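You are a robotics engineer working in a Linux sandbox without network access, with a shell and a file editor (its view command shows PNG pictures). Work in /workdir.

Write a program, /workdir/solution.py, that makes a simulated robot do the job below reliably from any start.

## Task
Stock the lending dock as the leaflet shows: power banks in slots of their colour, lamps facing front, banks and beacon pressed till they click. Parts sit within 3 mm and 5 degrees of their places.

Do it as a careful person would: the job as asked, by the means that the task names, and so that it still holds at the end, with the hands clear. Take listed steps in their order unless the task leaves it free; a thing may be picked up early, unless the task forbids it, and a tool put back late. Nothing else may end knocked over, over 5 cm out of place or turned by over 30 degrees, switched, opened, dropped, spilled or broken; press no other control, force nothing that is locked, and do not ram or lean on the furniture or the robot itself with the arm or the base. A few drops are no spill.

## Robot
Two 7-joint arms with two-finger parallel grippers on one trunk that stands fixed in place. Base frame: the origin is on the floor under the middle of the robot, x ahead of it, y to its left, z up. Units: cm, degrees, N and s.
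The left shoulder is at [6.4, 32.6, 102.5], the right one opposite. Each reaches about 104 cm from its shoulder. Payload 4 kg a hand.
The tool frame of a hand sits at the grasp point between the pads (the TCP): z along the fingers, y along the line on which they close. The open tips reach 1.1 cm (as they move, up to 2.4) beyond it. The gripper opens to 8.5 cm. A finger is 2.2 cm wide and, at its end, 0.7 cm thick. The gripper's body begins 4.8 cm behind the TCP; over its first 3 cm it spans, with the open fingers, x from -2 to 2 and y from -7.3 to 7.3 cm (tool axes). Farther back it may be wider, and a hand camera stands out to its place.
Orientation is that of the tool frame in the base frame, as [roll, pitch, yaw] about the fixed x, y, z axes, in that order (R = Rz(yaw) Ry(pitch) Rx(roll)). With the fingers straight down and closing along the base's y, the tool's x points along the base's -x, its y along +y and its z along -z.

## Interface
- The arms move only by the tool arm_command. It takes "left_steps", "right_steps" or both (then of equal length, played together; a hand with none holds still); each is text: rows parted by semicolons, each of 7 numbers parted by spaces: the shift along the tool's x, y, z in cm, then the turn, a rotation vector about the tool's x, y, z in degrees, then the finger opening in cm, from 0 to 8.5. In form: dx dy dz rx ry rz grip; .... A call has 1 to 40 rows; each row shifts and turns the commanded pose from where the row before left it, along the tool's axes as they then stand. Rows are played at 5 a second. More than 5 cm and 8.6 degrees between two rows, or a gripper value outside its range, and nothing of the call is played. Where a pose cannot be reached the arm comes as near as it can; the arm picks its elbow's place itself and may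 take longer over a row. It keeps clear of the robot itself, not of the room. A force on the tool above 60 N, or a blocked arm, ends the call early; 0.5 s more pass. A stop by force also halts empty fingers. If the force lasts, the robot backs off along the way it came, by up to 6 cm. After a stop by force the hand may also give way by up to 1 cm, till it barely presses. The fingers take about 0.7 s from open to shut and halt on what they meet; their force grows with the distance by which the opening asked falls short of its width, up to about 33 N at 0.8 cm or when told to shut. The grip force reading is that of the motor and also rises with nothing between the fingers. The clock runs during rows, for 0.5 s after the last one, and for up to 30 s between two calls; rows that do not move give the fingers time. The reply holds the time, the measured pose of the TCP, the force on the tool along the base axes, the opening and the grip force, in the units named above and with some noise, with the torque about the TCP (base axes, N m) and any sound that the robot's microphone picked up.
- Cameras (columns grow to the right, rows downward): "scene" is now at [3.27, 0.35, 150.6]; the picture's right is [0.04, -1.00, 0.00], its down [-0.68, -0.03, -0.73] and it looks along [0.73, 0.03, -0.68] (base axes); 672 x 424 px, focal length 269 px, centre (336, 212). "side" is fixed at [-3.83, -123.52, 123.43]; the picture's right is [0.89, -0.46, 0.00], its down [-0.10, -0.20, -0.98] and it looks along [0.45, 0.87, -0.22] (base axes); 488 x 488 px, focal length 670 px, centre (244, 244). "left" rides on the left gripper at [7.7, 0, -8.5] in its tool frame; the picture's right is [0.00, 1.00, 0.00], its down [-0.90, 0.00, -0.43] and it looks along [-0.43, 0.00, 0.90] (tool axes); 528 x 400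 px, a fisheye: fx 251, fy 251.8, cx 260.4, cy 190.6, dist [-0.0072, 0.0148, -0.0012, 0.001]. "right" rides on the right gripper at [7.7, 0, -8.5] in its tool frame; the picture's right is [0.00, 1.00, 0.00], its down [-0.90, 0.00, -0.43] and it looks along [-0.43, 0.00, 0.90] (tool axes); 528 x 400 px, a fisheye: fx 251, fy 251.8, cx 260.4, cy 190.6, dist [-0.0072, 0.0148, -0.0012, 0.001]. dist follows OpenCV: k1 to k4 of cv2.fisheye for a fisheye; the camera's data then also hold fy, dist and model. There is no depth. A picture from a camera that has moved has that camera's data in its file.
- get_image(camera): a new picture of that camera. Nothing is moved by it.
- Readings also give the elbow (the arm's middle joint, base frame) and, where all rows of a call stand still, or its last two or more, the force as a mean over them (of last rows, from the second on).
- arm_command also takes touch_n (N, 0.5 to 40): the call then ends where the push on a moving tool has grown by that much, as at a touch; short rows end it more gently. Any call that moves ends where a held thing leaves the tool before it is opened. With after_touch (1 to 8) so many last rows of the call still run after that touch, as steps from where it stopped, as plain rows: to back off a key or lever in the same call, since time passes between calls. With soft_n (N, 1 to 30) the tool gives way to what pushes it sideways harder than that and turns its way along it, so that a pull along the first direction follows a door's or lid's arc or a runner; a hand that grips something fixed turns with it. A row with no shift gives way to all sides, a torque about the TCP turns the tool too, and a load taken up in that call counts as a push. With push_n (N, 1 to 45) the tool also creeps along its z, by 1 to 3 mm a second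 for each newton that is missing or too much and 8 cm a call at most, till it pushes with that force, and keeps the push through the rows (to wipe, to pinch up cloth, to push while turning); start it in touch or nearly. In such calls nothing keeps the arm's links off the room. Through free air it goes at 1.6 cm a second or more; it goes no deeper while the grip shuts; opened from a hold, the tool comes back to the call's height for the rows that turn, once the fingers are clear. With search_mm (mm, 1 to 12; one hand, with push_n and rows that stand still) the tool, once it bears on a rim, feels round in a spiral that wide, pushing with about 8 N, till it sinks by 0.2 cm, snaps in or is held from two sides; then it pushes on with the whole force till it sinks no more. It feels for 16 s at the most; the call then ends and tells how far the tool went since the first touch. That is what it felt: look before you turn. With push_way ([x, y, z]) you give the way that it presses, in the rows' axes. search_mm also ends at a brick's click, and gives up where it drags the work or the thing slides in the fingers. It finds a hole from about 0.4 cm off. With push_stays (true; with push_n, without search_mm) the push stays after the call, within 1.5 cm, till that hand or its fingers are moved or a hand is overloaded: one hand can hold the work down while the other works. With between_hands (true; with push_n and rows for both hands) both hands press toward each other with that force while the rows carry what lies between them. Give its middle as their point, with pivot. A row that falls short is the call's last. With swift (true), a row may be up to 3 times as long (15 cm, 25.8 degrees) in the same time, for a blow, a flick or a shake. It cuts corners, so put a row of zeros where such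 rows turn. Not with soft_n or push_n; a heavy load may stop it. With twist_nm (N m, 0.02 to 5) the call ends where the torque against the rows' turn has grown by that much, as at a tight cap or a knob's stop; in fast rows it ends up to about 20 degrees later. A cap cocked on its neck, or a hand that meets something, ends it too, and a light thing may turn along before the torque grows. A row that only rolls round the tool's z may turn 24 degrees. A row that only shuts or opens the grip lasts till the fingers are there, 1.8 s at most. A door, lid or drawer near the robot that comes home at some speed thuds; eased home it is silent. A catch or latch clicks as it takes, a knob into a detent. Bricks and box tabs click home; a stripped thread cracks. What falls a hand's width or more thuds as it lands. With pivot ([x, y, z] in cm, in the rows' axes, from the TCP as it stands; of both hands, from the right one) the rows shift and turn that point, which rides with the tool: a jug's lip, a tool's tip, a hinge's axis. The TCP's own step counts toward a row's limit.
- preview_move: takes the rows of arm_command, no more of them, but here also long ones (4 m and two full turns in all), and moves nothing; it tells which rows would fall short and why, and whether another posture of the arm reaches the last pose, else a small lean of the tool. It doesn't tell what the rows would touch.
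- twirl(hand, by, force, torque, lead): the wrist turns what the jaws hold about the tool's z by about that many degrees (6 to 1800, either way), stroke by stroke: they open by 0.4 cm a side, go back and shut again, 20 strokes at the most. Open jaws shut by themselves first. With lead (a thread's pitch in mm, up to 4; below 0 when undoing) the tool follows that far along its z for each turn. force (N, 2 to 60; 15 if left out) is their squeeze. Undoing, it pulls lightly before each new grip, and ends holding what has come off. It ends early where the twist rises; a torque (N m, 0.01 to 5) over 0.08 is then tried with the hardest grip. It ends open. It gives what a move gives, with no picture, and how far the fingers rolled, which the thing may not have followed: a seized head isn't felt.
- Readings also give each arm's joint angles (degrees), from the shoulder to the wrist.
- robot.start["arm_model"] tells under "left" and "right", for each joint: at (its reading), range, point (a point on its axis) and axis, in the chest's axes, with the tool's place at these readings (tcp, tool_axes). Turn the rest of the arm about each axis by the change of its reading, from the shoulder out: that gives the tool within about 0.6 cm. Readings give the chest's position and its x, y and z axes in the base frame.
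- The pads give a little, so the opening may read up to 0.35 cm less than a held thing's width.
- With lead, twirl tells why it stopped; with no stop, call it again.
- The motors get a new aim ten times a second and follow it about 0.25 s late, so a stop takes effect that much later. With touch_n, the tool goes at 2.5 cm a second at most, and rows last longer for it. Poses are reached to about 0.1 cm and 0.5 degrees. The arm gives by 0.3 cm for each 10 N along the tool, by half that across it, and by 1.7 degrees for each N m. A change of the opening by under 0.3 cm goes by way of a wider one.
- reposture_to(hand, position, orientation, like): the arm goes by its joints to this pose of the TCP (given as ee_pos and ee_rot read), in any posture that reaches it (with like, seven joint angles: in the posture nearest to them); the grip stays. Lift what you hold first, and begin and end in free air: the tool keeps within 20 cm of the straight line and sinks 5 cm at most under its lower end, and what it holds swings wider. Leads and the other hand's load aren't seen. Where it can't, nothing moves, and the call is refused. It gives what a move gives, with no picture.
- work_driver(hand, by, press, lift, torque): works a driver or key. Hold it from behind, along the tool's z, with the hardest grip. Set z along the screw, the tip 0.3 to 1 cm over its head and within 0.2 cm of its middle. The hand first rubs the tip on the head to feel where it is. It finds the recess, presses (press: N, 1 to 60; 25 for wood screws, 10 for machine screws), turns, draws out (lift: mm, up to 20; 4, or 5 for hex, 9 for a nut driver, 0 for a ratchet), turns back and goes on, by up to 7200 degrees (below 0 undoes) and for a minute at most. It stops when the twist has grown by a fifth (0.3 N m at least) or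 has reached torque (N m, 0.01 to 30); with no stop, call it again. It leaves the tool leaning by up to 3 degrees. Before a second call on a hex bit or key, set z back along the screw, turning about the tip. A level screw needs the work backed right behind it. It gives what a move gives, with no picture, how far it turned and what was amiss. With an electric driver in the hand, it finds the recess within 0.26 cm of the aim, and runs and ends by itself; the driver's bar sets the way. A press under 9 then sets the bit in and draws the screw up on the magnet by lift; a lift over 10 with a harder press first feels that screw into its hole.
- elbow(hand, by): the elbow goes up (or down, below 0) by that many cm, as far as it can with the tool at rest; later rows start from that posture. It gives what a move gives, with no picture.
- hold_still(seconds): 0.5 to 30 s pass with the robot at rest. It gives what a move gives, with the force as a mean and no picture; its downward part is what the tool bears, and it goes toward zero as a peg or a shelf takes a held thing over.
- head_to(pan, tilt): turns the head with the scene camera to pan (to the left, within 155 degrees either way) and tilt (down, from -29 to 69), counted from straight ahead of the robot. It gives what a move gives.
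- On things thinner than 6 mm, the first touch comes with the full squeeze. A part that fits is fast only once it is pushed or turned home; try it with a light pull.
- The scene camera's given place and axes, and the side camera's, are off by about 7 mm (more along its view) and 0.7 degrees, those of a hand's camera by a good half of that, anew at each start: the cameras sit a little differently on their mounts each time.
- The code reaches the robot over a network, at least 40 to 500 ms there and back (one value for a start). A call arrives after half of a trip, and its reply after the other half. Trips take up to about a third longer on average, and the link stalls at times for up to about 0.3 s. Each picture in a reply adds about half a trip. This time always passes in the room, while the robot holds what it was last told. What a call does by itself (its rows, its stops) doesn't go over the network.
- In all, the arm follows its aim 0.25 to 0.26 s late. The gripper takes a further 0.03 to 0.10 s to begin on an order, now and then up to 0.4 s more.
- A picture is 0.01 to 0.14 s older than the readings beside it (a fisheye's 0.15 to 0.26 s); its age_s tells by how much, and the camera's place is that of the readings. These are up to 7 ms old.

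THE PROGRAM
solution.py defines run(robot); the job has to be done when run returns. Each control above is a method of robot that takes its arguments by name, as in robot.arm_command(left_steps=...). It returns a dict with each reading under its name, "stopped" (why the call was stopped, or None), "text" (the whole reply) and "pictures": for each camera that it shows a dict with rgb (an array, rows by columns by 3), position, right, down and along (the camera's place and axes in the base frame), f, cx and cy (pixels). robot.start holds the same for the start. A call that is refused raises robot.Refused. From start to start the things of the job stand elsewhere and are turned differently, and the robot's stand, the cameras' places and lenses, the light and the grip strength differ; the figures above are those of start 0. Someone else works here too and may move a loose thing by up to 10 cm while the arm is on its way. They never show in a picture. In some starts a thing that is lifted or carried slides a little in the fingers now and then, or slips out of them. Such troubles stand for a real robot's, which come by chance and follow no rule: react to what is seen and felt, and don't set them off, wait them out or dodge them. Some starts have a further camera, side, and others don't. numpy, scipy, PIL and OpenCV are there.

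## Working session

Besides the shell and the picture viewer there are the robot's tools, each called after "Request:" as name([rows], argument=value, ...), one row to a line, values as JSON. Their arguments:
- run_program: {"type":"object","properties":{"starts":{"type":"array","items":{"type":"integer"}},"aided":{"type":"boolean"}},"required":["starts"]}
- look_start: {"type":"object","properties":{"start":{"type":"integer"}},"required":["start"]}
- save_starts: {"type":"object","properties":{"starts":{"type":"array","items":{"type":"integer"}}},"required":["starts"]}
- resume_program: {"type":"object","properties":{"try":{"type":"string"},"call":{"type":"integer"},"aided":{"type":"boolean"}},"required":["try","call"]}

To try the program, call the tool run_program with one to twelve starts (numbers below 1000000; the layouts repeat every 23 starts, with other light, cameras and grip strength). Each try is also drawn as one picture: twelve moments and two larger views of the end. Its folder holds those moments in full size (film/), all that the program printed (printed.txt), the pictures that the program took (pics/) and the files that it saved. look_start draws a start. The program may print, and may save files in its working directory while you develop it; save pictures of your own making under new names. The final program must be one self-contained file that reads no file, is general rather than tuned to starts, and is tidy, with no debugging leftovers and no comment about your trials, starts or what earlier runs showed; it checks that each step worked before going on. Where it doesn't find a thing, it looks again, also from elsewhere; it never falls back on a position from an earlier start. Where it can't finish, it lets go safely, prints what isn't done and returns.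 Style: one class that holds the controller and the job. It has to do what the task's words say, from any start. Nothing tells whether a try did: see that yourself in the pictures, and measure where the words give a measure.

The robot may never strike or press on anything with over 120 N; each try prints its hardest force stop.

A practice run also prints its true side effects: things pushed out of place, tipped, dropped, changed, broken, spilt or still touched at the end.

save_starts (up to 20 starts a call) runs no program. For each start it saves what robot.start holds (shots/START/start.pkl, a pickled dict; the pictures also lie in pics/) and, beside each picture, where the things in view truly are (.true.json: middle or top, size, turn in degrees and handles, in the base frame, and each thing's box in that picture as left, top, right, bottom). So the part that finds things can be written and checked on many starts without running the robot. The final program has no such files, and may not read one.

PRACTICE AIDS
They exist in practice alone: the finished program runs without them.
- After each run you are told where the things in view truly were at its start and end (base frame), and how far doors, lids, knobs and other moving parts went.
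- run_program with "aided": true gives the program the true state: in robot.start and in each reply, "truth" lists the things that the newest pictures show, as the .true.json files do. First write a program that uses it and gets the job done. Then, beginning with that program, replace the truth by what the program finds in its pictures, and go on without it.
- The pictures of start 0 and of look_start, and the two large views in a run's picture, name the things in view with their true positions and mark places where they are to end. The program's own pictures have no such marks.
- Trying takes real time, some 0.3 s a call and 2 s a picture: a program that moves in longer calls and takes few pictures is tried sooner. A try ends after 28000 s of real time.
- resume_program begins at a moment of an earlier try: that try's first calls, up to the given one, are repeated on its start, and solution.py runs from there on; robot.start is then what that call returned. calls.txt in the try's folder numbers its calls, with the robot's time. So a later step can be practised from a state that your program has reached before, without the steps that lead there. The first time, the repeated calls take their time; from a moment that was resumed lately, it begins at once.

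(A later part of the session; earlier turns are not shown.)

```bash
cd /workdir; ls; ls w; cat w/aided2.py
```

```text
pics
runs
shots
solution.py
start0
w
a.png
aided.py
aided2.py
cam.py
col.py
data.py
layouts.py
lib.py
mont.py
reach.py
sc0.png
sc1.png
sc2.png
sc3.png
starts.txt
import itertools, pickle
from types import SimpleNamespace
import numpy as np
from scipy.spatial.transform import Rotation

HANDS = ('left', 'right')
UP = np.array([0., 0., 1.])
DOWN = np.diag([-1., 1., -1.])

def turn(axis, degrees):
    return Rotation.from_euler(axis, degrees, degrees=True).as_matrix()
def rotvec(R):
    return Rotation.from_matrix(R).as_rotvec(degrees=True)
def from_rotvec(v):
    return Rotation.from_rotvec(v, degrees=True).as_matrix()
def frame(p=(0, 0, 0), R=np.eye(3)):
    T = np.eye(4); T[:3, :3] = R; T[:3, 3] = p
    return T
def shifted(T, d):
    return frame(T[:3, 3] + d, T[:3, :3])
def unit(v):
    return v / np.linalg.norm(v)
def wrap(a):
    return (a + 180) % 360 - 180
inv = np.linalg.inv

TAB={(72.3, 32.5): ([65.5, 5.0], [{'name': 'dock sign', 'centre': [72.3, 32.5, 80.3], 'size': [12.0, 0.6, 10.0], 'yaw': -97.0, 'tilt': 0}, {'name': 'red power bank', 'centre': [72.2, -20.8, 80.2], 'size': [6.0, 1.7, 10.8], 'yaw': -83.0, 'tilt': 0}, {'name': 'teal power bank', 'centre': [66.5, 33.2, 80.2], 'size': [6.0, 1.7, 10.8], 'yaw': -97.0, 'tilt': 0}, {'name': 'yellow power bank', 'centre': [55.1, 34.6, 80.2], 'size': [6.0, 1.7, 10.8], 'yaw': 83.0, 'tilt': 0}, {'name': 'yellow power bank', 'centre': [77.8, -20.1, 80.2], 'size': [6.0, 1.7, 10.8], 'yaw': -83.0, 'tilt': 0}, {'name': 'red power bank', 'centre': [60.8, 33.9, 80.2], 'size': [6.0, 1.7, 10.8], 'yaw': -97.0, 'tilt': 0}, {'name': 'teal power bank', 'centre': [66.5, -21.5, 80.2], 'size': [6.0, 1.7, 10.8], 'yaw': 97.0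, 'tilt': 0}, {'name': 'ready beacon', 'centre': [60.6, -22.2, 78.5], 'size': [2.6, 2.6, 5.4], 'yaw': -83.0, 'tilt': 0}]), (64.6, 16.1): ([60.5, -10.0], [{'name': 'dock sign', 'centre': [64.6, 16.1, 80.3], 'size': [12.0, 0.6, 10.0], 'yaw': -108.0, 'tilt': 0}, {'name': 'red power bank', 'centre': [57.7, -36.4, 80.2], 'size': [6.0, 1.7, 10.8], 'yaw': -96.0, 'tilt': 0}, {'name': 'teal power bank', 'centre': [59.0, 17.9, 80.2], 'size': [6.0, 1.7, 10.8], 'yaw': -108.0, 'tilt': 0}, {'name': 'yellow power bank', 'centre': [48.1, 21.4, 80.2], 'size': [6.0, 1.7, 10.8], 'yaw': 72.0, 'tilt': 0}, {'name': 'yellow power bank', 'centre': [63.3, -37.0, 80.2], 'size': [6.0, 1.7, 10.8], 'yaw': -96.0, 'tilt': 0}, {'name': 'red power bank', 'centre': [53.5, 19.7, 80.2], 'size': [6.0, 1.7, 10.8], 'yaw': -108.0, 'tilt': 0}, {'name': 'teal power bank', 'centre': [52.0, -35.8, 80.2], 'size': [6.0, 1.7, 10.8], 'yaw': 84.0, 'tilt': 0}, {'name': 'ready beacon', 'centre': [46.1, -35.2, 78.5], 'size': [2.6, 2.6, 5.4], 'yaw': -96.0, 'tilt': 0}]), (77.1, 35.6): ([70.5, 5.0], [{'name': 'dock sign', 'centre': [77.1, 35.6, 80.3], 'size': [12.0, 0.6, 10.0], 'yaw': -66.0, 'tilt': 0}, {'name': 'red power bank', 'centre': [65.2, -20.3, 80.2], 'size': [6.0, 1.7, 10.8], 'yaw': -86.0, 'tilt': 0}, {'name': 'teal power bank', 'centre': [71.7, 33.2, 80.2], 'size': [6.0, 1.7, 10.8], 'yaw': -66.0, 'tilt': 0}, {'name': 'yellow power bank', 'centre': [61.3, 28.6, 80.2], 'size': [6.0, 1.7, 10.8], 'yaw': 114.0, 'tilt': 0}, {'name': 'yellow power bank', 'centre': [70.8, -19.9, 80.2], 'size': [6.0, 1.7, 10.8], 'yaw': -86.0, 'tilt': 0}, {'name': 'red power bank', 'centre': [66.5, 30.9, 80.2], 'size': [6.0, 1.7, 10.8], 'yaw': -66.0, 'tilt': 0}, {'name': 'teal power bank', 'centre': [59.5, -20.6, 80.2], 'size': [6.0, 1.7, 10.8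], 'yaw': 94.0, 'tilt': 0}, {'name': 'ready beacon', 'centre': [53.5, -21.0, 78.5], 'size': [2.6, 2.6, 5.4], 'yaw': -86.0, 'tilt': 0}]), (71.2, 26.3): ([60.5, 0.0], [{'name': 'dock sign', 'centre': [71.2, 26.3, 80.3], 'size': [12.0, 0.6, 10.0], 'yaw': -98.0, 'tilt': 0}, {'name': 'red power bank', 'centre': [59.5, -23.9, 80.2], 'size': [6.0, 1.7, 10.8], 'yaw': -106.0, 'tilt': 0}, {'name': 'teal power bank', 'centre': [65.3, 27.1, 80.2], 'size': [6.0, 1.7, 10.8], 'yaw': -98.0, 'tilt': 0}, {'name': 'yellow power bank', 'centre': [54.1, 28.6, 80.2], 'size': [6.0, 1.7, 10.8], 'yaw': 82.0, 'tilt': 0}, {'name': 'yellow power bank', 'centre': [64.8, -25.5, 80.2], 'size': [6.0, 1.7, 10.8], 'yaw': -106.0, 'tilt': 0}, {'name': 'red power bank', 'centre': [59.7, 27.8, 80.2], 'size': [6.0, 1.7, 10.8], 'yaw': -98.0, 'tilt': 0}, {'name': 'teal power bank', 'centre': [54.0, -22.3, 80.2], 'size': [6.0, 1.7, 10.8], 'yaw': 74.0, 'tilt': 0}, {'name': 'ready beacon', 'centre': [48.3, -20.6, 78.5], 'size': [2.6, 2.6, 5.4], 'yaw': -106.0, 'tilt': 0}]), (65.4, 36.2): ([55.5, 10.0], [{'name': 'dock sign', 'centre': [65.4, 36.2, 80.3], 'size': [12.0, 0.6, 10.0], 'yaw': -112.0, 'tilt': 0}, {'name': 'red power bank', 'centre': [62.7, -15.2, 80.2], 'size': [6.0, 1.7, 10.8], 'yaw': -89.0, 'tilt': 0}, {'name': 'teal power bank', 'centre': [59.9, 38.4, 80.2], 'size': [6.0, 1.7, 10.8], 'yaw': -112.0, 'tilt': 0}, {'name': 'yellow power bank', 'centre': [49.4, 42.7, 80.2], 'size': [6.0, 1.7, 10.8], 'yaw': 68.0, 'tilt': 0}, {'name': 'yellow power bank', 'centre': [68.3, -15.1, 80.2], 'size': [6.0, 1.7, 10.8], 'yaw': -89.0, 'tilt': 0}, {'name': 'red power bank', 'centre': [54.7, 40.6, 80.2], 'size': [6.0, 1.7, 10.8], 'yaw': -112.0, 'tilt': 0}, {'name': 'teal power bank', 'centre': [57.0, -15.3, 80.2], 'size':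 [6.0, 1.7, 10.8], 'yaw': 91.0, 'tilt': 0}, {'name': 'ready beacon', 'centre': [51.0, -15.3, 78.5], 'size': [2.6, 2.6, 5.4], 'yaw': -89.0, 'tilt': 0}]), (63.2, 22.5): ([60.5, -10.0], [{'name': 'dock sign', 'centre': [63.2, 22.5, 80.3], 'size': [12.0, 0.6, 10.0], 'yaw': -67.0, 'tilt': 0}, {'name': 'red power bank', 'centre': [60.8, -33.0, 80.2], 'size': [6.0, 1.7, 10.8], 'yaw': -98.0, 'tilt': 0}, {'name': 'teal power bank', 'centre': [57.7, 20.2, 80.2], 'size': [6.0, 1.7, 10.8], 'yaw': -67.0, 'tilt': 0}, {'name': 'yellow power bank', 'centre': [47.2, 15.8, 80.2], 'size': [6.0, 1.7, 10.8], 'yaw': 113.0, 'tilt': 0}, {'name': 'yellow power bank', 'centre': [66.3, -33.8, 80.2], 'size': [6.0, 1.7, 10.8], 'yaw': -98.0, 'tilt': 0}, {'name': 'red power bank', 'centre': [52.5, 18.0, 80.2], 'size': [6.0, 1.7, 10.8], 'yaw': -67.0, 'tilt': 0}, {'name': 'teal power bank', 'centre': [55.1, -32.1, 80.2], 'size': [6.0, 1.7, 10.8], 'yaw': 82.0, 'tilt': 0}, {'name': 'ready beacon', 'centre': [49.2, -31.3, 78.5], 'size': [2.6, 2.6, 5.4], 'yaw': -98.0, 'tilt': 0}]), (67.9, 21.1): ([70.5, -10.0], [{'name': 'dock sign', 'centre': [67.9, 21.1, 80.3], 'size': [12.0, 0.6, 10.0], 'yaw': -64.0, 'tilt': 0}, {'name': 'red power bank', 'centre': [63.6, -34.1, 80.2], 'size': [6.0, 1.7, 10.8], 'yaw': -68.0, 'tilt': 0}, {'name': 'teal power bank', 'centre': [62.6, 18.5, 80.2], 'size': [6.0, 1.7, 10.8], 'yaw': -64.0, 'tilt': 0}, {'name': 'yellow power bank', 'centre': [52.4, 13.5, 80.2], 'size': [6.0, 1.7, 10.8], 'yaw': 116.0, 'tilt': 0}, {'name': 'yellow power bank', 'centre': [68.8, -32.0, 80.2], 'size': [6.0, 1.7, 10.8], 'yaw': -68.0, 'tilt': 0}, {'name': 'red power bank', 'centre': [57.5, 16.0, 80.2], 'size': [6.0, 1.7, 10.8], 'yaw': -64.0, 'tilt': 0}, {'name': 'teal power bank', 'centre': [58.3, -36.2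, 80.2], 'size': [6.0, 1.7, 10.8], 'yaw': 112.0, 'tilt': 0}, {'name': 'ready beacon', 'centre': [52.8, -38.4, 78.5], 'size': [2.6, 2.6, 5.4], 'yaw': -68.0, 'tilt': 0}]), (69.9, 32.2): ([60.5, 0.0], [{'name': 'dock sign', 'centre': [69.9, 32.2, 80.3], 'size': [12.0, 0.6, 10.0], 'yaw': -71.0, 'tilt': 0}, {'name': 'red power bank', 'centre': [59.9, -25.1, 80.2], 'size': [6.0, 1.7, 10.8], 'yaw': -105.0, 'tilt': 0}, {'name': 'teal power bank', 'centre': [64.3, 30.3, 80.2], 'size': [6.0, 1.7, 10.8], 'yaw': -71.0, 'tilt': 0}, {'name': 'yellow power bank', 'centre': [53.5, 26.6, 80.2], 'size': [6.0, 1.7, 10.8], 'yaw': 109.0, 'tilt': 0}, {'name': 'yellow power bank', 'centre': [65.3, -26.5, 80.2], 'size': [6.0, 1.7, 10.8], 'yaw': -105.0, 'tilt': 0}, {'name': 'red power bank', 'centre': [58.9, 28.5, 80.2], 'size': [6.0, 1.7, 10.8], 'yaw': -71.0, 'tilt': 0}, {'name': 'teal power bank', 'centre': [54.4, -23.6, 80.2], 'size': [6.0, 1.7, 10.8], 'yaw': 75.0, 'tilt': 0}, {'name': 'ready beacon', 'centre': [48.6, -22.1, 78.5], 'size': [2.6, 2.6, 5.4], 'yaw': -105.0, 'tilt': 0}]), (62.2, 32.1): ([55.5, 0.0], [{'name': 'dock sign', 'centre': [62.2, 32.1, 80.3], 'size': [12.0, 0.6, 10.0], 'yaw': -57.0, 'tilt': 0}, {'name': 'red power bank', 'centre': [56.8, -25.1, 80.2], 'size': [6.0, 1.7, 10.8], 'yaw': -74.0, 'tilt': 0}, {'name': 'teal power bank', 'centre': [57.2, 28.9, 80.2], 'size': [6.0, 1.7, 10.8], 'yaw': -57.0, 'tilt': 0}, {'name': 'yellow power bank', 'centre': [47.6, 22.7, 80.2], 'size': [6.0, 1.7, 10.8], 'yaw': 123.0, 'tilt': 0}, {'name': 'yellow power bank', 'centre': [62.2, -23.6, 80.2], 'size': [6.0, 1.7, 10.8], 'yaw': -74.0, 'tilt': 0}, {'name': 'red power bank', 'centre': [52.4, 25.8, 80.2], 'size': [6.0, 1.7, 10.8], 'yaw': -57.0, 'tilt': 0}, {'name': 'teal power bank', 'centre':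 [51.3, -26.6, 80.2], 'size': [6.0, 1.7, 10.8], 'yaw': 106.0, 'tilt': 0}, {'name': 'ready beacon', 'centre': [45.5, -28.2, 78.5], 'size': [2.6, 2.6, 5.4], 'yaw': -74.0, 'tilt': 0}]), (72.2, 11.0): ([60.5, -10.0], [{'name': 'dock sign', 'centre': [72.2, 11.0, 80.3], 'size': [12.0, 0.6, 10.0], 'yaw': -107.0, 'tilt': 0}, {'name': 'red power bank', 'centre': [63.1, -34.0, 80.2], 'size': [6.0, 1.7, 10.8], 'yaw': -103.0, 'tilt': 0}, {'name': 'teal power bank', 'centre': [66.6, 12.7, 80.2], 'size': [6.0, 1.7, 10.8], 'yaw': -107.0, 'tilt': 0}, {'name': 'yellow power bank', 'centre': [55.7, 16.0, 80.2], 'size': [6.0, 1.7, 10.8], 'yaw': 73.0, 'tilt': 0}, {'name': 'yellow power bank', 'centre': [68.6, -35.2, 80.2], 'size': [6.0, 1.7, 10.8], 'yaw': -103.0, 'tilt': 0}, {'name': 'red power bank', 'centre': [61.1, 14.3, 80.2], 'size': [6.0, 1.7, 10.8], 'yaw': -107.0, 'tilt': 0}, {'name': 'teal power bank', 'centre': [57.6, -32.7, 80.2], 'size': [6.0, 1.7, 10.8], 'yaw': 77.0, 'tilt': 0}, {'name': 'ready beacon', 'centre': [51.8, -31.3, 78.5], 'size': [2.6, 2.6, 5.4], 'yaw': -103.0, 'tilt': 0}]), (59.6, 25.1): ([55.5, 0.0], [{'name': 'dock sign', 'centre': [59.6, 25.1, 80.3], 'size': [12.0, 0.6, 10.0], 'yaw': -99.0, 'tilt': 0}, {'name': 'red power bank', 'centre': [64.4, -25.8, 80.2], 'size': [6.0, 1.7, 10.8], 'yaw': -69.0, 'tilt': 0}, {'name': 'teal power bank', 'centre': [53.8, 26.0, 80.2], 'size': [6.0, 1.7, 10.8], 'yaw': -99.0, 'tilt': 0}, {'name': 'yellow power bank', 'centre': [42.5, 27.8, 80.2], 'size': [6.0, 1.7, 10.8], 'yaw': 81.0, 'tilt': 0}, {'name': 'yellow power bank', 'centre': [69.6, -23.8, 80.2], 'size': [6.0, 1.7, 10.8], 'yaw': -69.0, 'tilt': 0}, {'name': 'red power bank', 'centre': [48.1, 26.9, 80.2], 'size': [6.0, 1.7, 10.8], 'yaw': -99.0, 'tilt': 0}, {'name': 'teal power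 bank', 'centre': [59.1, -27.9, 80.2], 'size': [6.0, 1.7, 10.8], 'yaw': 111.0, 'tilt': 0}, {'name': 'ready beacon', 'centre': [53.5, -30.1, 78.5], 'size': [2.6, 2.6, 5.4], 'yaw': -69.0, 'tilt': 0}]), (65.3, 14.5): ([55.5, -10.0], [{'name': 'dock sign', 'centre': [65.3, 14.5, 80.3], 'size': [12.0, 0.6, 10.0], 'yaw': -90.0, 'tilt': 0}, {'name': 'red power bank', 'centre': [60.6, -33.3, 80.2], 'size': [6.0, 1.7, 10.8], 'yaw': -92.0, 'tilt': 0}, {'name': 'teal power bank', 'centre': [59.4, 14.5, 80.2], 'size': [6.0, 1.7, 10.8], 'yaw': -90.0, 'tilt': 0}, {'name': 'yellow power bank', 'centre': [48.0, 14.6, 80.2], 'size': [6.0, 1.7, 10.8], 'yaw': 90.0, 'tilt': 0}, {'name': 'yellow power bank', 'centre': [66.1, -33.5, 80.2], 'size': [6.0, 1.7, 10.8], 'yaw': -92.0, 'tilt': 0}, {'name': 'red power bank', 'centre': [53.7, 14.6, 80.2], 'size': [6.0, 1.7, 10.8], 'yaw': -90.0, 'tilt': 0}, {'name': 'teal power bank', 'centre': [54.9, -33.1, 80.2], 'size': [6.0, 1.7, 10.8], 'yaw': 88.0, 'tilt': 0}, {'name': 'ready beacon', 'centre': [48.9, -32.8, 78.5], 'size': [2.6, 2.6, 5.4], 'yaw': -92.0, 'tilt': 0}]), (61.6, 22.4): ([60.5, 0.0], [{'name': 'dock sign', 'centre': [61.6, 22.4, 80.3], 'size': [12.0, 0.6, 10.0], 'yaw': -98.0, 'tilt': 0}, {'name': 'red power bank', 'centre': [61.6, -27.9, 80.2], 'size': [6.0, 1.7, 10.8], 'yaw': -55.0, 'tilt': 0}, {'name': 'teal power bank', 'centre': [55.8, 23.2, 80.2], 'size': [6.0, 1.7, 10.8], 'yaw': -98.0, 'tilt': 0}, {'name': 'yellow power bank', 'centre': [44.5, 24.7, 80.2], 'size': [6.0, 1.7, 10.8], 'yaw': 82.0, 'tilt': 0}, {'name': 'yellow power bank', 'centre': [66.2, -24.7, 80.2], 'size': [6.0, 1.7, 10.8], 'yaw': -55.0, 'tilt': 0}, {'name': 'red power bank', 'centre': [50.1, 23.9, 80.2], 'size': [6.0, 1.7, 10.8], 'yaw': -98.0, 'tilt': 0}, {'name':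 'teal power bank', 'centre': [56.9, -31.1, 80.2], 'size': [6.0, 1.7, 10.8], 'yaw': 125.0, 'tilt': 0}, {'name': 'ready beacon', 'centre': [51.9, -34.5, 78.5], 'size': [2.6, 2.6, 5.4], 'yaw': -55.0, 'tilt': 0}]), (60.7, 28.3): ([55.5, 0.0], [{'name': 'dock sign', 'centre': [60.7, 28.3, 80.3], 'size': [12.0, 0.6, 10.0], 'yaw': -91.0, 'tilt': 0}, {'name': 'red power bank', 'centre': [54.6, -23.0, 80.2], 'size': [6.0, 1.7, 10.8], 'yaw': -78.0, 'tilt': 0}, {'name': 'teal power bank', 'centre': [54.8, 28.5, 80.2], 'size': [6.0, 1.7, 10.8], 'yaw': -91.0, 'tilt': 0}, {'name': 'yellow power bank', 'centre': [43.4, 28.8, 80.2], 'size': [6.0, 1.7, 10.8], 'yaw': 89.0, 'tilt': 0}, {'name': 'yellow power bank', 'centre': [60.1, -21.8, 80.2], 'size': [6.0, 1.7, 10.8], 'yaw': -78.0, 'tilt': 0}, {'name': 'red power bank', 'centre': [49.1, 28.6, 80.2], 'size': [6.0, 1.7, 10.8], 'yaw': -91.0, 'tilt': 0}, {'name': 'teal power bank', 'centre': [49.0, -24.1, 80.2], 'size': [6.0, 1.7, 10.8], 'yaw': 102.0, 'tilt': 0}, {'name': 'ready beacon', 'centre': [43.1, -25.4, 78.5], 'size': [2.6, 2.6, 5.4], 'yaw': -78.0, 'tilt': 0}]), (73.4, 18.3): ([65.5, -5.0], [{'name': 'dock sign', 'centre': [73.4, 18.3, 80.3], 'size': [12.0, 0.6, 10.0], 'yaw': -121.0, 'tilt': 0}, {'name': 'red power bank', 'centre': [74.0, -34.0, 80.2], 'size': [6.0, 1.7, 10.8], 'yaw': -121.0, 'tilt': 0}, {'name': 'teal power bank', 'centre': [68.4, 21.3, 80.2], 'size': [6.0, 1.7, 10.8], 'yaw': -121.0, 'tilt': 0}, {'name': 'yellow power bank', 'centre': [58.6, 27.2, 80.2], 'size': [6.0, 1.7, 10.8], 'yaw': 59.0, 'tilt': 0}, {'name': 'yellow power bank', 'centre': [78.8, -36.9, 80.2], 'size': [6.0, 1.7, 10.8], 'yaw': -121.0, 'tilt': 0}, {'name': 'red power bank', 'centre': [63.5, 24.3, 80.2], 'size': [6.0, 1.7, 10.8], 'yaw': -121.0, 'tilt':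 0}, {'name': 'teal power bank', 'centre': [69.2, -31.1, 80.2], 'size': [6.0, 1.7, 10.8], 'yaw': 59.0, 'tilt': 0}, {'name': 'ready beacon', 'centre': [64.0, -28.0, 78.5], 'size': [2.6, 2.6, 5.4], 'yaw': -121.0, 'tilt': 0}]), (67.1, 13.1): ([60.5, -10.0], [{'name': 'dock sign', 'centre': [67.1, 13.1, 80.3], 'size': [12.0, 0.6, 10.0], 'yaw': -105.0, 'tilt': 0}, {'name': 'red power bank', 'centre': [63.0, -32.0, 80.2], 'size': [6.0, 1.7, 10.8], 'yaw': -97.0, 'tilt': 0}, {'name': 'teal power bank', 'centre': [61.4, 14.6, 80.2], 'size': [6.0, 1.7, 10.8], 'yaw': -105.0, 'tilt': 0}, {'name': 'yellow power bank', 'centre': [50.4, 17.5, 80.2], 'size': [6.0, 1.7, 10.8], 'yaw': 75.0, 'tilt': 0}, {'name': 'yellow power bank', 'centre': [68.6, -32.7, 80.2], 'size': [6.0, 1.7, 10.8], 'yaw': -97.0, 'tilt': 0}, {'name': 'red power bank', 'centre': [55.9, 16.1, 80.2], 'size': [6.0, 1.7, 10.8], 'yaw': -105.0, 'tilt': 0}, {'name': 'teal power bank', 'centre': [57.4, -31.4, 80.2], 'size': [6.0, 1.7, 10.8], 'yaw': 83.0, 'tilt': 0}, {'name': 'ready beacon', 'centre': [51.4, -30.7, 78.5], 'size': [2.6, 2.6, 5.4], 'yaw': -97.0, 'tilt': 0}]), (73.6, 22.1): ([60.5, -5.0], [{'name': 'dock sign', 'centre': [73.6, 22.1, 80.3], 'size': [12.0, 0.6, 10.0], 'yaw': -93.0, 'tilt': 0}, {'name': 'red power bank', 'centre': [66.8, -28.5, 80.2], 'size': [6.0, 1.7, 10.8], 'yaw': -61.0, 'tilt': 0}, {'name': 'teal power bank', 'centre': [67.7, 22.4, 80.2], 'size': [6.0, 1.7, 10.8], 'yaw': -93.0, 'tilt': 0}, {'name': 'yellow power bank', 'centre': [56.3, 23.1, 80.2], 'size': [6.0, 1.7, 10.8], 'yaw': 87.0, 'tilt': 0}, {'name': 'yellow power bank', 'centre': [71.8, -25.8, 80.2], 'size': [6.0, 1.7, 10.8], 'yaw': -61.0, 'tilt': 0}, {'name': 'red power bank', 'centre': [62.0, 22.8, 80.2], 'size': [6.0, 1.7, 10.8], 'yaw':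 -93.0, 'tilt': 0}, {'name': 'teal power bank', 'centre': [61.8, -31.2, 80.2], 'size': [6.0, 1.7, 10.8], 'yaw': 119.0, 'tilt': 0}, {'name': 'ready beacon', 'centre': [56.6, -34.1, 78.5], 'size': [2.6, 2.6, 5.4], 'yaw': -61.0, 'tilt': 0}]), (60.0, 34.2): ([60.5, 10.0], [{'name': 'dock sign', 'centre': [60.0, 34.2, 80.3], 'size': [12.0, 0.6, 10.0], 'yaw': -88.0, 'tilt': 0}, {'name': 'red power bank', 'centre': [71.2, -16.7, 80.2], 'size': [6.0, 1.7, 10.8], 'yaw': -96.0, 'tilt': 0}, {'name': 'teal power bank', 'centre': [54.1, 34.0, 80.2], 'size': [6.0, 1.7, 10.8], 'yaw': -88.0, 'tilt': 0}, {'name': 'yellow power bank', 'centre': [42.7, 33.6, 80.2], 'size': [6.0, 1.7, 10.8], 'yaw': 92.0, 'tilt': 0}, {'name': 'yellow power bank', 'centre': [76.8, -17.3, 80.2], 'size': [6.0, 1.7, 10.8], 'yaw': -96.0, 'tilt': 0}, {'name': 'red power bank', 'centre': [48.4, 33.8, 80.2], 'size': [6.0, 1.7, 10.8], 'yaw': -88.0, 'tilt': 0}, {'name': 'teal power bank', 'centre': [65.6, -16.1, 80.2], 'size': [6.0, 1.7, 10.8], 'yaw': 84.0, 'tilt': 0}, {'name': 'ready beacon', 'centre': [59.6, -15.5, 78.5], 'size': [2.6, 2.6, 5.4], 'yaw': -96.0, 'tilt': 0}]), (74.9, 35.2): ([70.5, 10.0], [{'name': 'dock sign', 'centre': [74.9, 35.2, 80.3], 'size': [12.0, 0.6, 10.0], 'yaw': -76.0, 'tilt': 0}, {'name': 'red power bank', 'centre': [66.2, -10.6, 80.2], 'size': [6.0, 1.7, 10.8], 'yaw': -94.0, 'tilt': 0}, {'name': 'teal power bank', 'centre': [69.2, 33.8, 80.2], 'size': [6.0, 1.7, 10.8], 'yaw': -76.0, 'tilt': 0}, {'name': 'yellow power bank', 'centre': [58.1, 31.0, 80.2], 'size': [6.0, 1.7, 10.8], 'yaw': 104.0, 'tilt': 0}, {'name': 'yellow power bank', 'centre': [71.8, -11.0, 80.2], 'size': [6.0, 1.7, 10.8], 'yaw': -94.0, 'tilt': 0}, {'name': 'red power bank', 'centre': [63.7, 32.4, 80.2], 'size': [6.0, 1.7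, 10.8], 'yaw': -76.0, 'tilt': 0}, {'name': 'teal power bank', 'centre': [60.6, -10.2, 80.2], 'size': [6.0, 1.7, 10.8], 'yaw': 86.0, 'tilt': 0}, {'name': 'ready beacon', 'centre': [54.6, -9.7, 78.5], 'size': [2.6, 2.6, 5.4], 'yaw': -94.0, 'tilt': 0}]), (77.0, 30.9): ([60.5, 5.0], [{'name': 'dock sign', 'centre': [77.0, 30.9, 80.3], 'size': [12.0, 0.6, 10.0], 'yaw': -106.0, 'tilt': 0}, {'name': 'red power bank', 'centre': [63.6, -18.8, 80.2], 'size': [6.0, 1.7, 10.8], 'yaw': -81.0, 'tilt': 0}, {'name': 'teal power bank', 'centre': [71.3, 32.5, 80.2], 'size': [6.0, 1.7, 10.8], 'yaw': -106.0, 'tilt': 0}, {'name': 'yellow power bank', 'centre': [60.4, 35.6, 80.2], 'size': [6.0, 1.7, 10.8], 'yaw': 74.0, 'tilt': 0}, {'name': 'yellow power bank', 'centre': [69.1, -17.9, 80.2], 'size': [6.0, 1.7, 10.8], 'yaw': -81.0, 'tilt': 0}, {'name': 'red power bank', 'centre': [65.8, 34.0, 80.2], 'size': [6.0, 1.7, 10.8], 'yaw': -106.0, 'tilt': 0}, {'name': 'teal power bank', 'centre': [57.9, -19.7, 80.2], 'size': [6.0, 1.7, 10.8], 'yaw': 99.0, 'tilt': 0}, {'name': 'ready beacon', 'centre': [52.0, -20.6, 78.5], 'size': [2.6, 2.6, 5.4], 'yaw': -81.0, 'tilt': 0}]), (69.3, 18.1): ([55.5, -10.0], [{'name': 'dock sign', 'centre': [69.3, 18.1, 80.3], 'size': [12.0, 0.6, 10.0], 'yaw': -65.0, 'tilt': 0}, {'name': 'red power bank', 'centre': [62.2, -30.9, 80.2], 'size': [6.0, 1.7, 10.8], 'yaw': -93.0, 'tilt': 0}, {'name': 'teal power bank', 'centre': [64.0, 15.6, 80.2], 'size': [6.0, 1.7, 10.8], 'yaw': -65.0, 'tilt': 0}, {'name': 'yellow power bank', 'centre': [53.7, 10.7, 80.2], 'size': [6.0, 1.7, 10.8], 'yaw': 115.0, 'tilt': 0}, {'name': 'yellow power bank', 'centre': [67.8, -31.1, 80.2], 'size': [6.0, 1.7, 10.8], 'yaw': -93.0, 'tilt': 0}, {'name': 'red power bank', 'centre': [58.8, 13.2, 80.2], 'size':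 [6.0, 1.7, 10.8], 'yaw': -65.0, 'tilt': 0}, {'name': 'teal power bank', 'centre': [56.5, -30.6, 80.2], 'size': [6.0, 1.7, 10.8], 'yaw': 87.0, 'tilt': 0}, {'name': 'ready beacon', 'centre': [50.5, -30.3, 78.5], 'size': [2.6, 2.6, 5.4], 'yaw': -93.0, 'tilt': 0}]), (71.5, 20.2): ([70.5, -10.0], [{'name': 'dock sign', 'centre': [71.5, 20.2, 80.3], 'size': [12.0, 0.6, 10.0], 'yaw': -63.0, 'tilt': 0}, {'name': 'red power bank', 'centre': [71.5, -35.7, 80.2], 'size': [6.0, 1.7, 10.8], 'yaw': -60.0, 'tilt': 0}, {'name': 'teal power bank', 'centre': [66.3, 17.5, 80.2], 'size': [6.0, 1.7, 10.8], 'yaw': -63.0, 'tilt': 0}, {'name': 'yellow power bank', 'centre': [56.1, 12.3, 80.2], 'size': [6.0, 1.7, 10.8], 'yaw': 117.0, 'tilt': 0}, {'name': 'yellow power bank', 'centre': [76.3, -32.9, 80.2], 'size': [6.0, 1.7, 10.8], 'yaw': -60.0, 'tilt': 0}, {'name': 'red power bank', 'centre': [61.2, 14.9, 80.2], 'size': [6.0, 1.7, 10.8], 'yaw': -63.0, 'tilt': 0}, {'name': 'teal power bank', 'centre': [66.6, -38.6, 80.2], 'size': [6.0, 1.7, 10.8], 'yaw': 120.0, 'tilt': 0}, {'name': 'ready beacon', 'centre': [61.4, -41.6, 78.5], 'size': [2.6, 2.6, 5.4], 'yaw': -60.0, 'tilt': 0}]), (70.7, 35.6): ([55.5, 5.0], [{'name': 'dock sign', 'centre': [70.7, 35.6, 80.3], 'size': [12.0, 0.6, 10.0], 'yaw': -63.0, 'tilt': 0}, {'name': 'red power bank', 'centre': [56.6, -25.4, 80.2], 'size': [6.0, 1.7, 10.8], 'yaw': -127.0, 'tilt': 0}, {'name': 'teal power bank', 'centre': [65.5, 33.0, 80.2], 'size': [6.0, 1.7, 10.8], 'yaw': -63.0, 'tilt': 0}, {'name': 'yellow power bank', 'centre': [55.3, 27.9, 80.2], 'size': [6.0, 1.7, 10.8], 'yaw': 117.0, 'tilt': 0}, {'name': 'yellow power bank', 'centre': [61.1, -28.8, 80.2], 'size': [6.0, 1.7, 10.8], 'yaw': -127.0, 'tilt': 0}, {'name': 'red power bank', 'centre': [60.4, 30.4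, 80.2], 'size': [6.0, 1.7, 10.8], 'yaw': -63.0, 'tilt': 0}, {'name': 'teal power bank', 'centre': [52.1, -22.0, 80.2], 'size': [6.0, 1.7, 10.8], 'yaw': 53.0, 'tilt': 0}, {'name': 'ready beacon', 'centre': [47.4, -18.3, 78.5], 'size': [2.6, 2.6, 5.4], 'yaw': -127.0, 'tilt': 0}])}
< truncated lines 50-152 >
...in (90, -90):
                    G = frame((0, side, 4.3), turn('x', tilt) @ turn('z', spin) @ DOWN)
                    if G[2, 0] > -0.2: yield abs(tilt), G
        else:
            for tilt in range(-30, 31, 5):
                for spin in (0, 180):
                    G = frame((0, 0, 1.6 if kind == 'ready' else 4.2), turn('y', -tilt) @ turn('z', spin) @ DOWN)
                    if G[2, 0] > (-0.1 if kind == 'ready' else -0.3): yield abs(tilt) - 3 * G[2, 0], G

    def plan(self, kind, at, seat):
        best = []
        half = {'dock': 5, 'ready': 2.7}.get(kind, 5.4)
        high = 87.2 + half
        for hand in HANDS:
            for cost, G in self.grasps(kind):
                for T in (at, seat):
                    for z in (T[2, 3], high if kind != 'dock' or T is seat else T[2, 3] + 4):
                        slack, bend, roll = self.posture(hand, shifted(T, UP * (z - T[2, 3])) @ G)
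                        cost += 1000 * (slack < 0.8) + 8 * max(0, 3.5 - slack) + 3 * max(0, bend - 105) + max(0, 35 - bend) + 2 * max(0, abs(roll) - 150)
                cost += 0.3 * abs(at[1, 3] - self.arm[hand].shoulder[1])
                best.append((cost, hand, G))
        return min(best, key=lambda b: b[0])

    def park(self, hand):
        s = 1 if hand == 'left' else -1
        if self.aim[hand][2, 3] < 96: self.move(hand, shifted(self.aim[hand], UP * (96 - self.aim[hand][2, 3])))
        self.move(hand, frame((38, 42 * s, 104), turn('z', 90) @ DOWN))

    def run(self):
        for h in HANDS:
            sg = 1 if h == 'left' else -1
            self.move(h, frame((38, 42 * sg, 104), DOWN))
            j = self.now[h + '_joint angles']
            self.now = self.robot.reposture_to(hand=h, position=[38, 42 * sg, 104], orientation=[180, 0, 180 + 90 * 1], like=[-15, 15, 0, 95, 0, 70, 75 * sg])
            self.aim[h] = self.tool(h)
            print('reposture', j, self.now[h + '_joint angles'], self.now[h + '_elbow'], self.now['clock'])
        self.now = self.robot.head_to(pan=0, tilt=50)
        self.truth('scene')
        pose = lambda t: frame(t['centre'], turn('z', t['yaw'] + 90))
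        sg = [t for t in self.robot.start['truth'] if t['name'] == 'dock sign'][0]
        d, parts = TAB[tuple(sg['centre'][:2])]
        dock = frame((*d, 77.5))
        for h in ('left', 'right'):
            sg = 1 if h == 'left' else -1
            top = dock[:3, 3] + (-1, 0, 3.5)
            for spin, lean in ((10, (0, 0)), (100, (20, 0)), (190, (20, 15)), (270, (0, 20))):
                home = unit((self.arm[h].shoulder - top) * (1, 1, 0))
                for extra in range(0, 40, 4):
                    l = np.array([-lean[0], sg * lean[1], 0]) + extra * home
                    R = from_rotvec(np.cross(UP, l)) @ turn('z', spin) @ DOWN
                    T = frame(top - R @ (2.4, 0, 16), R)
                    slack, bend, roll = self.posture(h, T)
                    if slack > 4 and bend < 100: break
                print('view', np.round(T[:3, 3]), np.round(l), np.round((slack, bend, roll)))
                self.move(h, T, rest=1)
                self.truth(h)
            self.park(h)
        order = [('teal', 0.2, -8, 3.3), ('red', 0.2, 0, 3.3), ('yellow', 0.2, 8, 3.3), ('yellow', -5.2, -8, 3.3), ('teal', -5.2, 0, 3.3), ('red', -5.2, 8, 3.3), ('ready', 5.8, -9.5, 4.8), ('dock', 6, 2, 6.7)]
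        last = None
        todo = list(enumerate(order)); again = None
        while todo:
            n, (kind, *xyz) = job = todo.pop(0)
            seat = dock @ frame(xyz)
            cands = [t for t in parts if t['name'].startswith(kind)]
            t = (min if n in (0, 1, 3) else max)(cands, key=lambda t: t['centre'][1]); parts.remove(t)
            def lost():
                print('   LOST', self.now['clock'], self.now[hand + '_ee_pos'])
                self.grip[hand] = 8.5; self.move(hand, shifted(self.aim[hand], UP * (99 - self.aim[hand][2, 3])), rest=3)
                c = [u for u in self.truth(hand) + self.truth() if u['name'] == t['name']]
                u = min(c, key=lambda u: np.linalg.norm(np.subtract(u['centre'], self.now[hand + '_ee_pos'])))
                print('   LIES', u)
                if u['tilt'] < 6: parts.append(u); todo.insert(0, job)
            at = pose(t); half = t['size'][2] / 2
            cost, hand, G = self.plan(kind, at, seat)
            print(self.now['clock'], t['name'], hand, round(cost), 'tool z', np.round(G[:3, 2], 2), 'cam', np.round(G[:3, 0], 2))
            if last and last != hand: self.park(last)
            last = hand
            def show(tag):
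                T = self.tool(hand) @ inv(G)
                c = [u for u in self.truth(hand) if u['name'] == t['name']]
                u = min(c, key=lambda u: np.linalg.norm(u['centre'] - T[:3, 3])) if c else None
                if u is None: print('  ', tag, 'not seen'); return
                err = np.linalg.norm(u['centre'] - T[:3, 3])
                print('  ', 'SLID' if err > 0.15 or u['tilt'] > 1 else '', tag, u['centre'], u['yaw'], u['tilt'], 'exp', np.round(T[:3, 3], 2), self.now[hand + '_opening'], self.now[hand + '_joint angles'], np.round(self.posture(hand, self.tool(hand))))
                return u
            self.grip[hand] = 8.5 if kind != 'dock' else 4
            self.move(hand, shifted(at @ G, UP * (93 - (at @ G)[2, 3])))
            c = [u for u in self.truth(hand) if u['name'] == t['name']]
            u = min(c, key=lambda u: np.linalg.norm(u['centre'] - at[:3, 3]))
            if np.linalg.norm(u['centre'] - at[:3, 3]) > 0.15:
                print('   MOVED', t, u); at = pose(u)
                self.move(hand, shifted(at @ G, UP * (93 - (at @ G)[2, 3])))
            self.move(hand, at @ G, step=2, touch_n=8)
            self.settle(hand, at @ G, 0.1)
            self.fingers(hand, 0)
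            G = inv(at) @ self.tool(hand)
            self.move(hand, shifted(self.aim[hand], 3.5 * UP), step=1.5)
            if self.now[hand + '_opening'] < 0.3: lost(); continue
            high = 87.2 + half
            self.move(hand, shifted(at, UP * (high - at[2, 3])) @ G, step=3)
            if self.now[hand + '_opening'] < 0.3: lost(); continue
            self.move(hand, shifted(seat, UP * (high - seat[2, 3])) @ G, step=3)
            if self.now[hand + '_opening'] < 0.3: lost(); continue
            above = shifted(seat, UP * (81.4 + half - seat[2, 3]))
            self.move(hand, shifted(above, 1.5 * UP) @ G, step=2, touch_n=5)
            u = show('high')
            if self.now[hand + '_opening'] < 0.3: lost(); continue
            if u and np.linalg.norm(u['centre'] - (self.tool(hand) @ inv(G))[:3, 3]) > 0.15:
                T = self.tool(hand) @ inv(G); T[:3, 3] = u['centre']; G = inv(T) @ self.tool(hand)
            self.move(hand, above @ G, step=2, touch_n=5)
            self.settle(hand, above @ G)
            u = show('above')
            if self.now[hand + '_opening'] < 0.3: lost(); continue
            self.heard = ''
            ok = self.move(hand, shifted(self.aim[hand], -1.0 * UP), step=0.4, touch_n=5)
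            if not ok and self.tool(hand)[2, 3] > (above @ G)[2, 3] - 0.65:
                print('   SEARCH')
                self.play(hand, [self.aim[hand]] * 2, push_n=15, search_mm=5, push_way=list(-self.aim[hand][2, :3]))
                self.aim[hand] = self.tool(hand)
            else:
                self.move(hand, shifted(self.aim[hand], UP * ((seat @ G)[2, 3] - 0.6 - self.aim[hand][2, 3])), step=0.7, touch_n=25, rest=2)
            print('   pressed', self.heard, self.now[hand + '_wrist_force'], np.round(self.tool(hand)[:3, 3] - (seat @ G)[:3, 3], 2))
            self.fingers(hand, t['size'][1 if kind == 'dock' else 0] + 0.7)
            print('   open', self.now[hand + '_wrist_force'], self.now[hand + '_opening'])
            self.move(hand, shifted(self.aim[hand], UP * (93 - self.aim[hand][2, 3])), step=2)
            c = [u for u in self.truth(hand) if u['name'] == t['name']]
            print('   end', [(u['centre'], u['yaw'], u['tilt']) for u in c if np.linalg.norm(u['centre'] - seat[:3, 3]) < 5], seat[:3, 3])
        self.park(last)

def run(robot):
    Job(robot).run()
```

```bash
cd /workdir; cat w/cam.py w/lib.py w/data.py w/mont.py w/layouts.py; ls runs | head -50; ls runs/008_start0 | head -60
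```

```text
import numpy as np, cv2, pickle
def project(c,P):
    P=np.asarray(P,float)
    M=np.array([c['right'],c['down'],c['along']])
    q=(P-np.asarray(c['position']))@M.T
    if 'dist' in c:
        r=np.hypot(q[...,0],q[...,1])+1e-12; th=np.arctan2(r,q[...,2]); k=c['dist']; t2=th*th
        s=th*(1+t2*(k[0]+t2*(k[1]+t2*(k[2]+t2*k[3]))))/r
        return np.stack([c['cx']+c['f']*s*q[...,0],c['cy']+c['fy']*s*q[...,1]],-1)
    return np.stack([c['cx']+c['f']*q[...,0]/q[...,2],c['cy']+c['f']*q[...,1]/q[...,2]],-1)
def rect(c,o,u,v,w,h,res=0.04):
    a,b=np.meshgrid(np.arange(-w/2,w/2,res),np.arange(-h/2,h/2,res))
    P=np.array(o)+a[...,None]*np.array(u)+b[...,None]*np.array(v)
    uv=project(c,P).astype('f4')
    return cv2.remap(c['rgb'],uv[...,0],uv[...,1],cv2.INTER_CUBIC)
import numpy as np, pickle, cv2
from scipy.spatial.transform import Rotation as Rot
DOWN=np.diag([-1.,1,-1])
def rz(a): return Rot.from_euler('z',a,degrees=True).as_matrix()
def ry(a): return Rot.from_euler('y',a,degrees=True).as_matrix()
def rx(a): return Rot.from_euler('x',a,degrees=True).as_matrix()
class B:
    def __init__(s,robot):
        s.r=robot; s.last=robot.start; s.n=0
        s.grip={'left':s.last['left_opening'],'right':s.last['right_opening']}
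    def pose(s,h):
        return np.array(s.last[h+'_ee_pos']),Rot.from_euler('xyz',s.last[h+'_ee_rot'],degrees=True).as_matrix()
    def rows(s,h,p,R,g,step=4.0,turn=8.0,hold=0):
        p0,R0=s.pose(h)
        rv=Rot.from_matrix(R0.T@R).as_rotvec(degrees=True)
        n=int(max(1,np.ceil(np.linalg.norm(p-p0)/step),np.ceil(np.linalg.norm(rv)/turn)))
        out=[];Rc=R0
        for i in range(n):
            d=Rc.T@(p-p0)/n
            out.append([*d,*(rv/n),g]); Rc=Rc@Rot.from_rotvec(rv/n,degrees=True).as_matrix()
        out+=[[0,0,0,0,0,0,g]]*hold
        return '; '.join(' '.join(f'{v:.4f}' for v in r) for r in out)
    def go(s,h,p,R,g=None,step=4.0,turn=8.0,hold=0,**kw):
        if g is not None: s.grip[h]=g
        g=min(8.5,s.grip[h])
        s.last=s.r.arm_command(**{h+'_steps':s.rows(h,np.array(p,float),R,g,step,turn,hold)},**kw)
        p1,R1=s.pose(h)
        print('go',h,np.round(p,2),'->',p1,'rot err',np.round(Rot.from_matrix(R1@R.T).as_rotvec(degrees=True),2),'F',s.last[h+'_wrist_force'],'open',s.last[h+'_opening'],s.last[h+'_joint angles'],s.last['stopped'],list(s.last['pictures']),s.last['clock'])
        return s.last
    def shot(s,cam,name=None):
        r=s.r.get_image(camera=cam)
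        s.n+=1
        pickle.dump(r,open(f'shot_{name or s.n}.pkl','wb'))
        return r
import sys,glob,pickle,re; sys.path.insert(0,'/workdir/w')
from cam import *
from layouts import layout
def shots(run):
    out=[]
    for f in sorted(glob.glob(f'/workdir/runs/{run}/shot_*.pkl')):
        r,now=pickle.load(open(f,'rb')); cam=list(r['pictures'])[0]
        out.append((cam,r['pictures'][cam],r.get('truth'),now))
    return out
RUNS=[0,2,6,7,8,9,14,18,20,21]
import cv2,glob,numpy as np,sys
def mont(fs,cols=3,out='/workdir/w/a.png',gain=1.3,scale=1):
    ims=[]
    for f in fs:
        im=cv2.imread(f)
        if 'left' in f.split('/')[-1] or 'right' in f.split('/')[-1]: im=im[::-1,::-1]
        im=np.clip(cv2.resize(im,(528,400))*gain,0,255).astype('u1')
        cv2.putText(im,f.split('/')[-1][:-4],(4,14),0,0.5,(0,255,255),1)
        ims.append(im)
    while len(ims)%cols: ims.append(ims[0]*0)
    m=np.vstack([np.hstack(ims[i:i+cols]) for i in range(0,len(ims),cols)])
    cv2.imwrite(out,cv2.resize(m,None,fx=scale,fy=scale,interpolation=cv2.INTER_AREA))
if __name__=='__main__':
    fs=sorted(glob.glob(sys.argv[1]+'/pics/*.png'))
    fs=[f for f in fs if not f.split('/')[-1].startswith('000')]
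    a=int(sys.argv[2]) if len(sys.argv)>2 else 0
    b=int(sys.argv[3]) if len(sys.argv)>3 else a+9
    print(len(fs)); mont(fs[a:b])
import json,glob,numpy as np
def layout(s):
    T={}
    for f in glob.glob(f'/workdir/shots/{s}/pics/*.true.json'):
        for th in json.load(open(f))['things']:
            T[(th['name'],tuple(th['centre']))]=th
    th=list(T.values())
    dock=[t for t in th if t['name']=='lending dock']
    d=np.array(dock[0]['centre'][:2]) if dock else np.array([65.5,5.])
    items=[t for t in th if any(k in t['name'] for k in ['bank','sign','beacon'])]
    return d,items,th
003_start7
004_start3
005_start3
006_start3
007_start0
007_start1
007_start2
007_start4
007_start5
007_start6
008_start0
008_start14
008_start18
008_start2
008_start20
008_start21
008_start6
008_start7
008_start8
008_start9
calls.txt
film
film.png
log.txt
pics
printed.txt
shot_001.pkl
shot_002.pkl
shot_003.pkl
shot_004.pkl
shot_005.pkl
shot_006.pkl
shot_007.pkl
shot_008.pkl
shot_009.pkl
shot_010.pkl
shot_011.pkl
shot_012.pkl
shot_013.pkl
shot_014.pkl
shot_015.pkl
shot_016.pkl
shot_017.pkl
shot_018.pkl
shot_019.pkl
shot_020.pkl
shot_021.pkl
shot_022.pkl
shot_023.pkl
shot_024.pkl
shot_025.pkl
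shot_026.pkl
shot_027.pkl
shot_028.pkl
shot_029.pkl
shot_030.pkl
shot_031.pkl
shot_032.pkl
shot_033.pkl
shot_034.pkl
shot_035.pkl
shot_036.pkl
shot_037.pkl
shot_038.pkl
shot_039.pkl
shot_040.pkl
shot_041.pkl
solution.py
```

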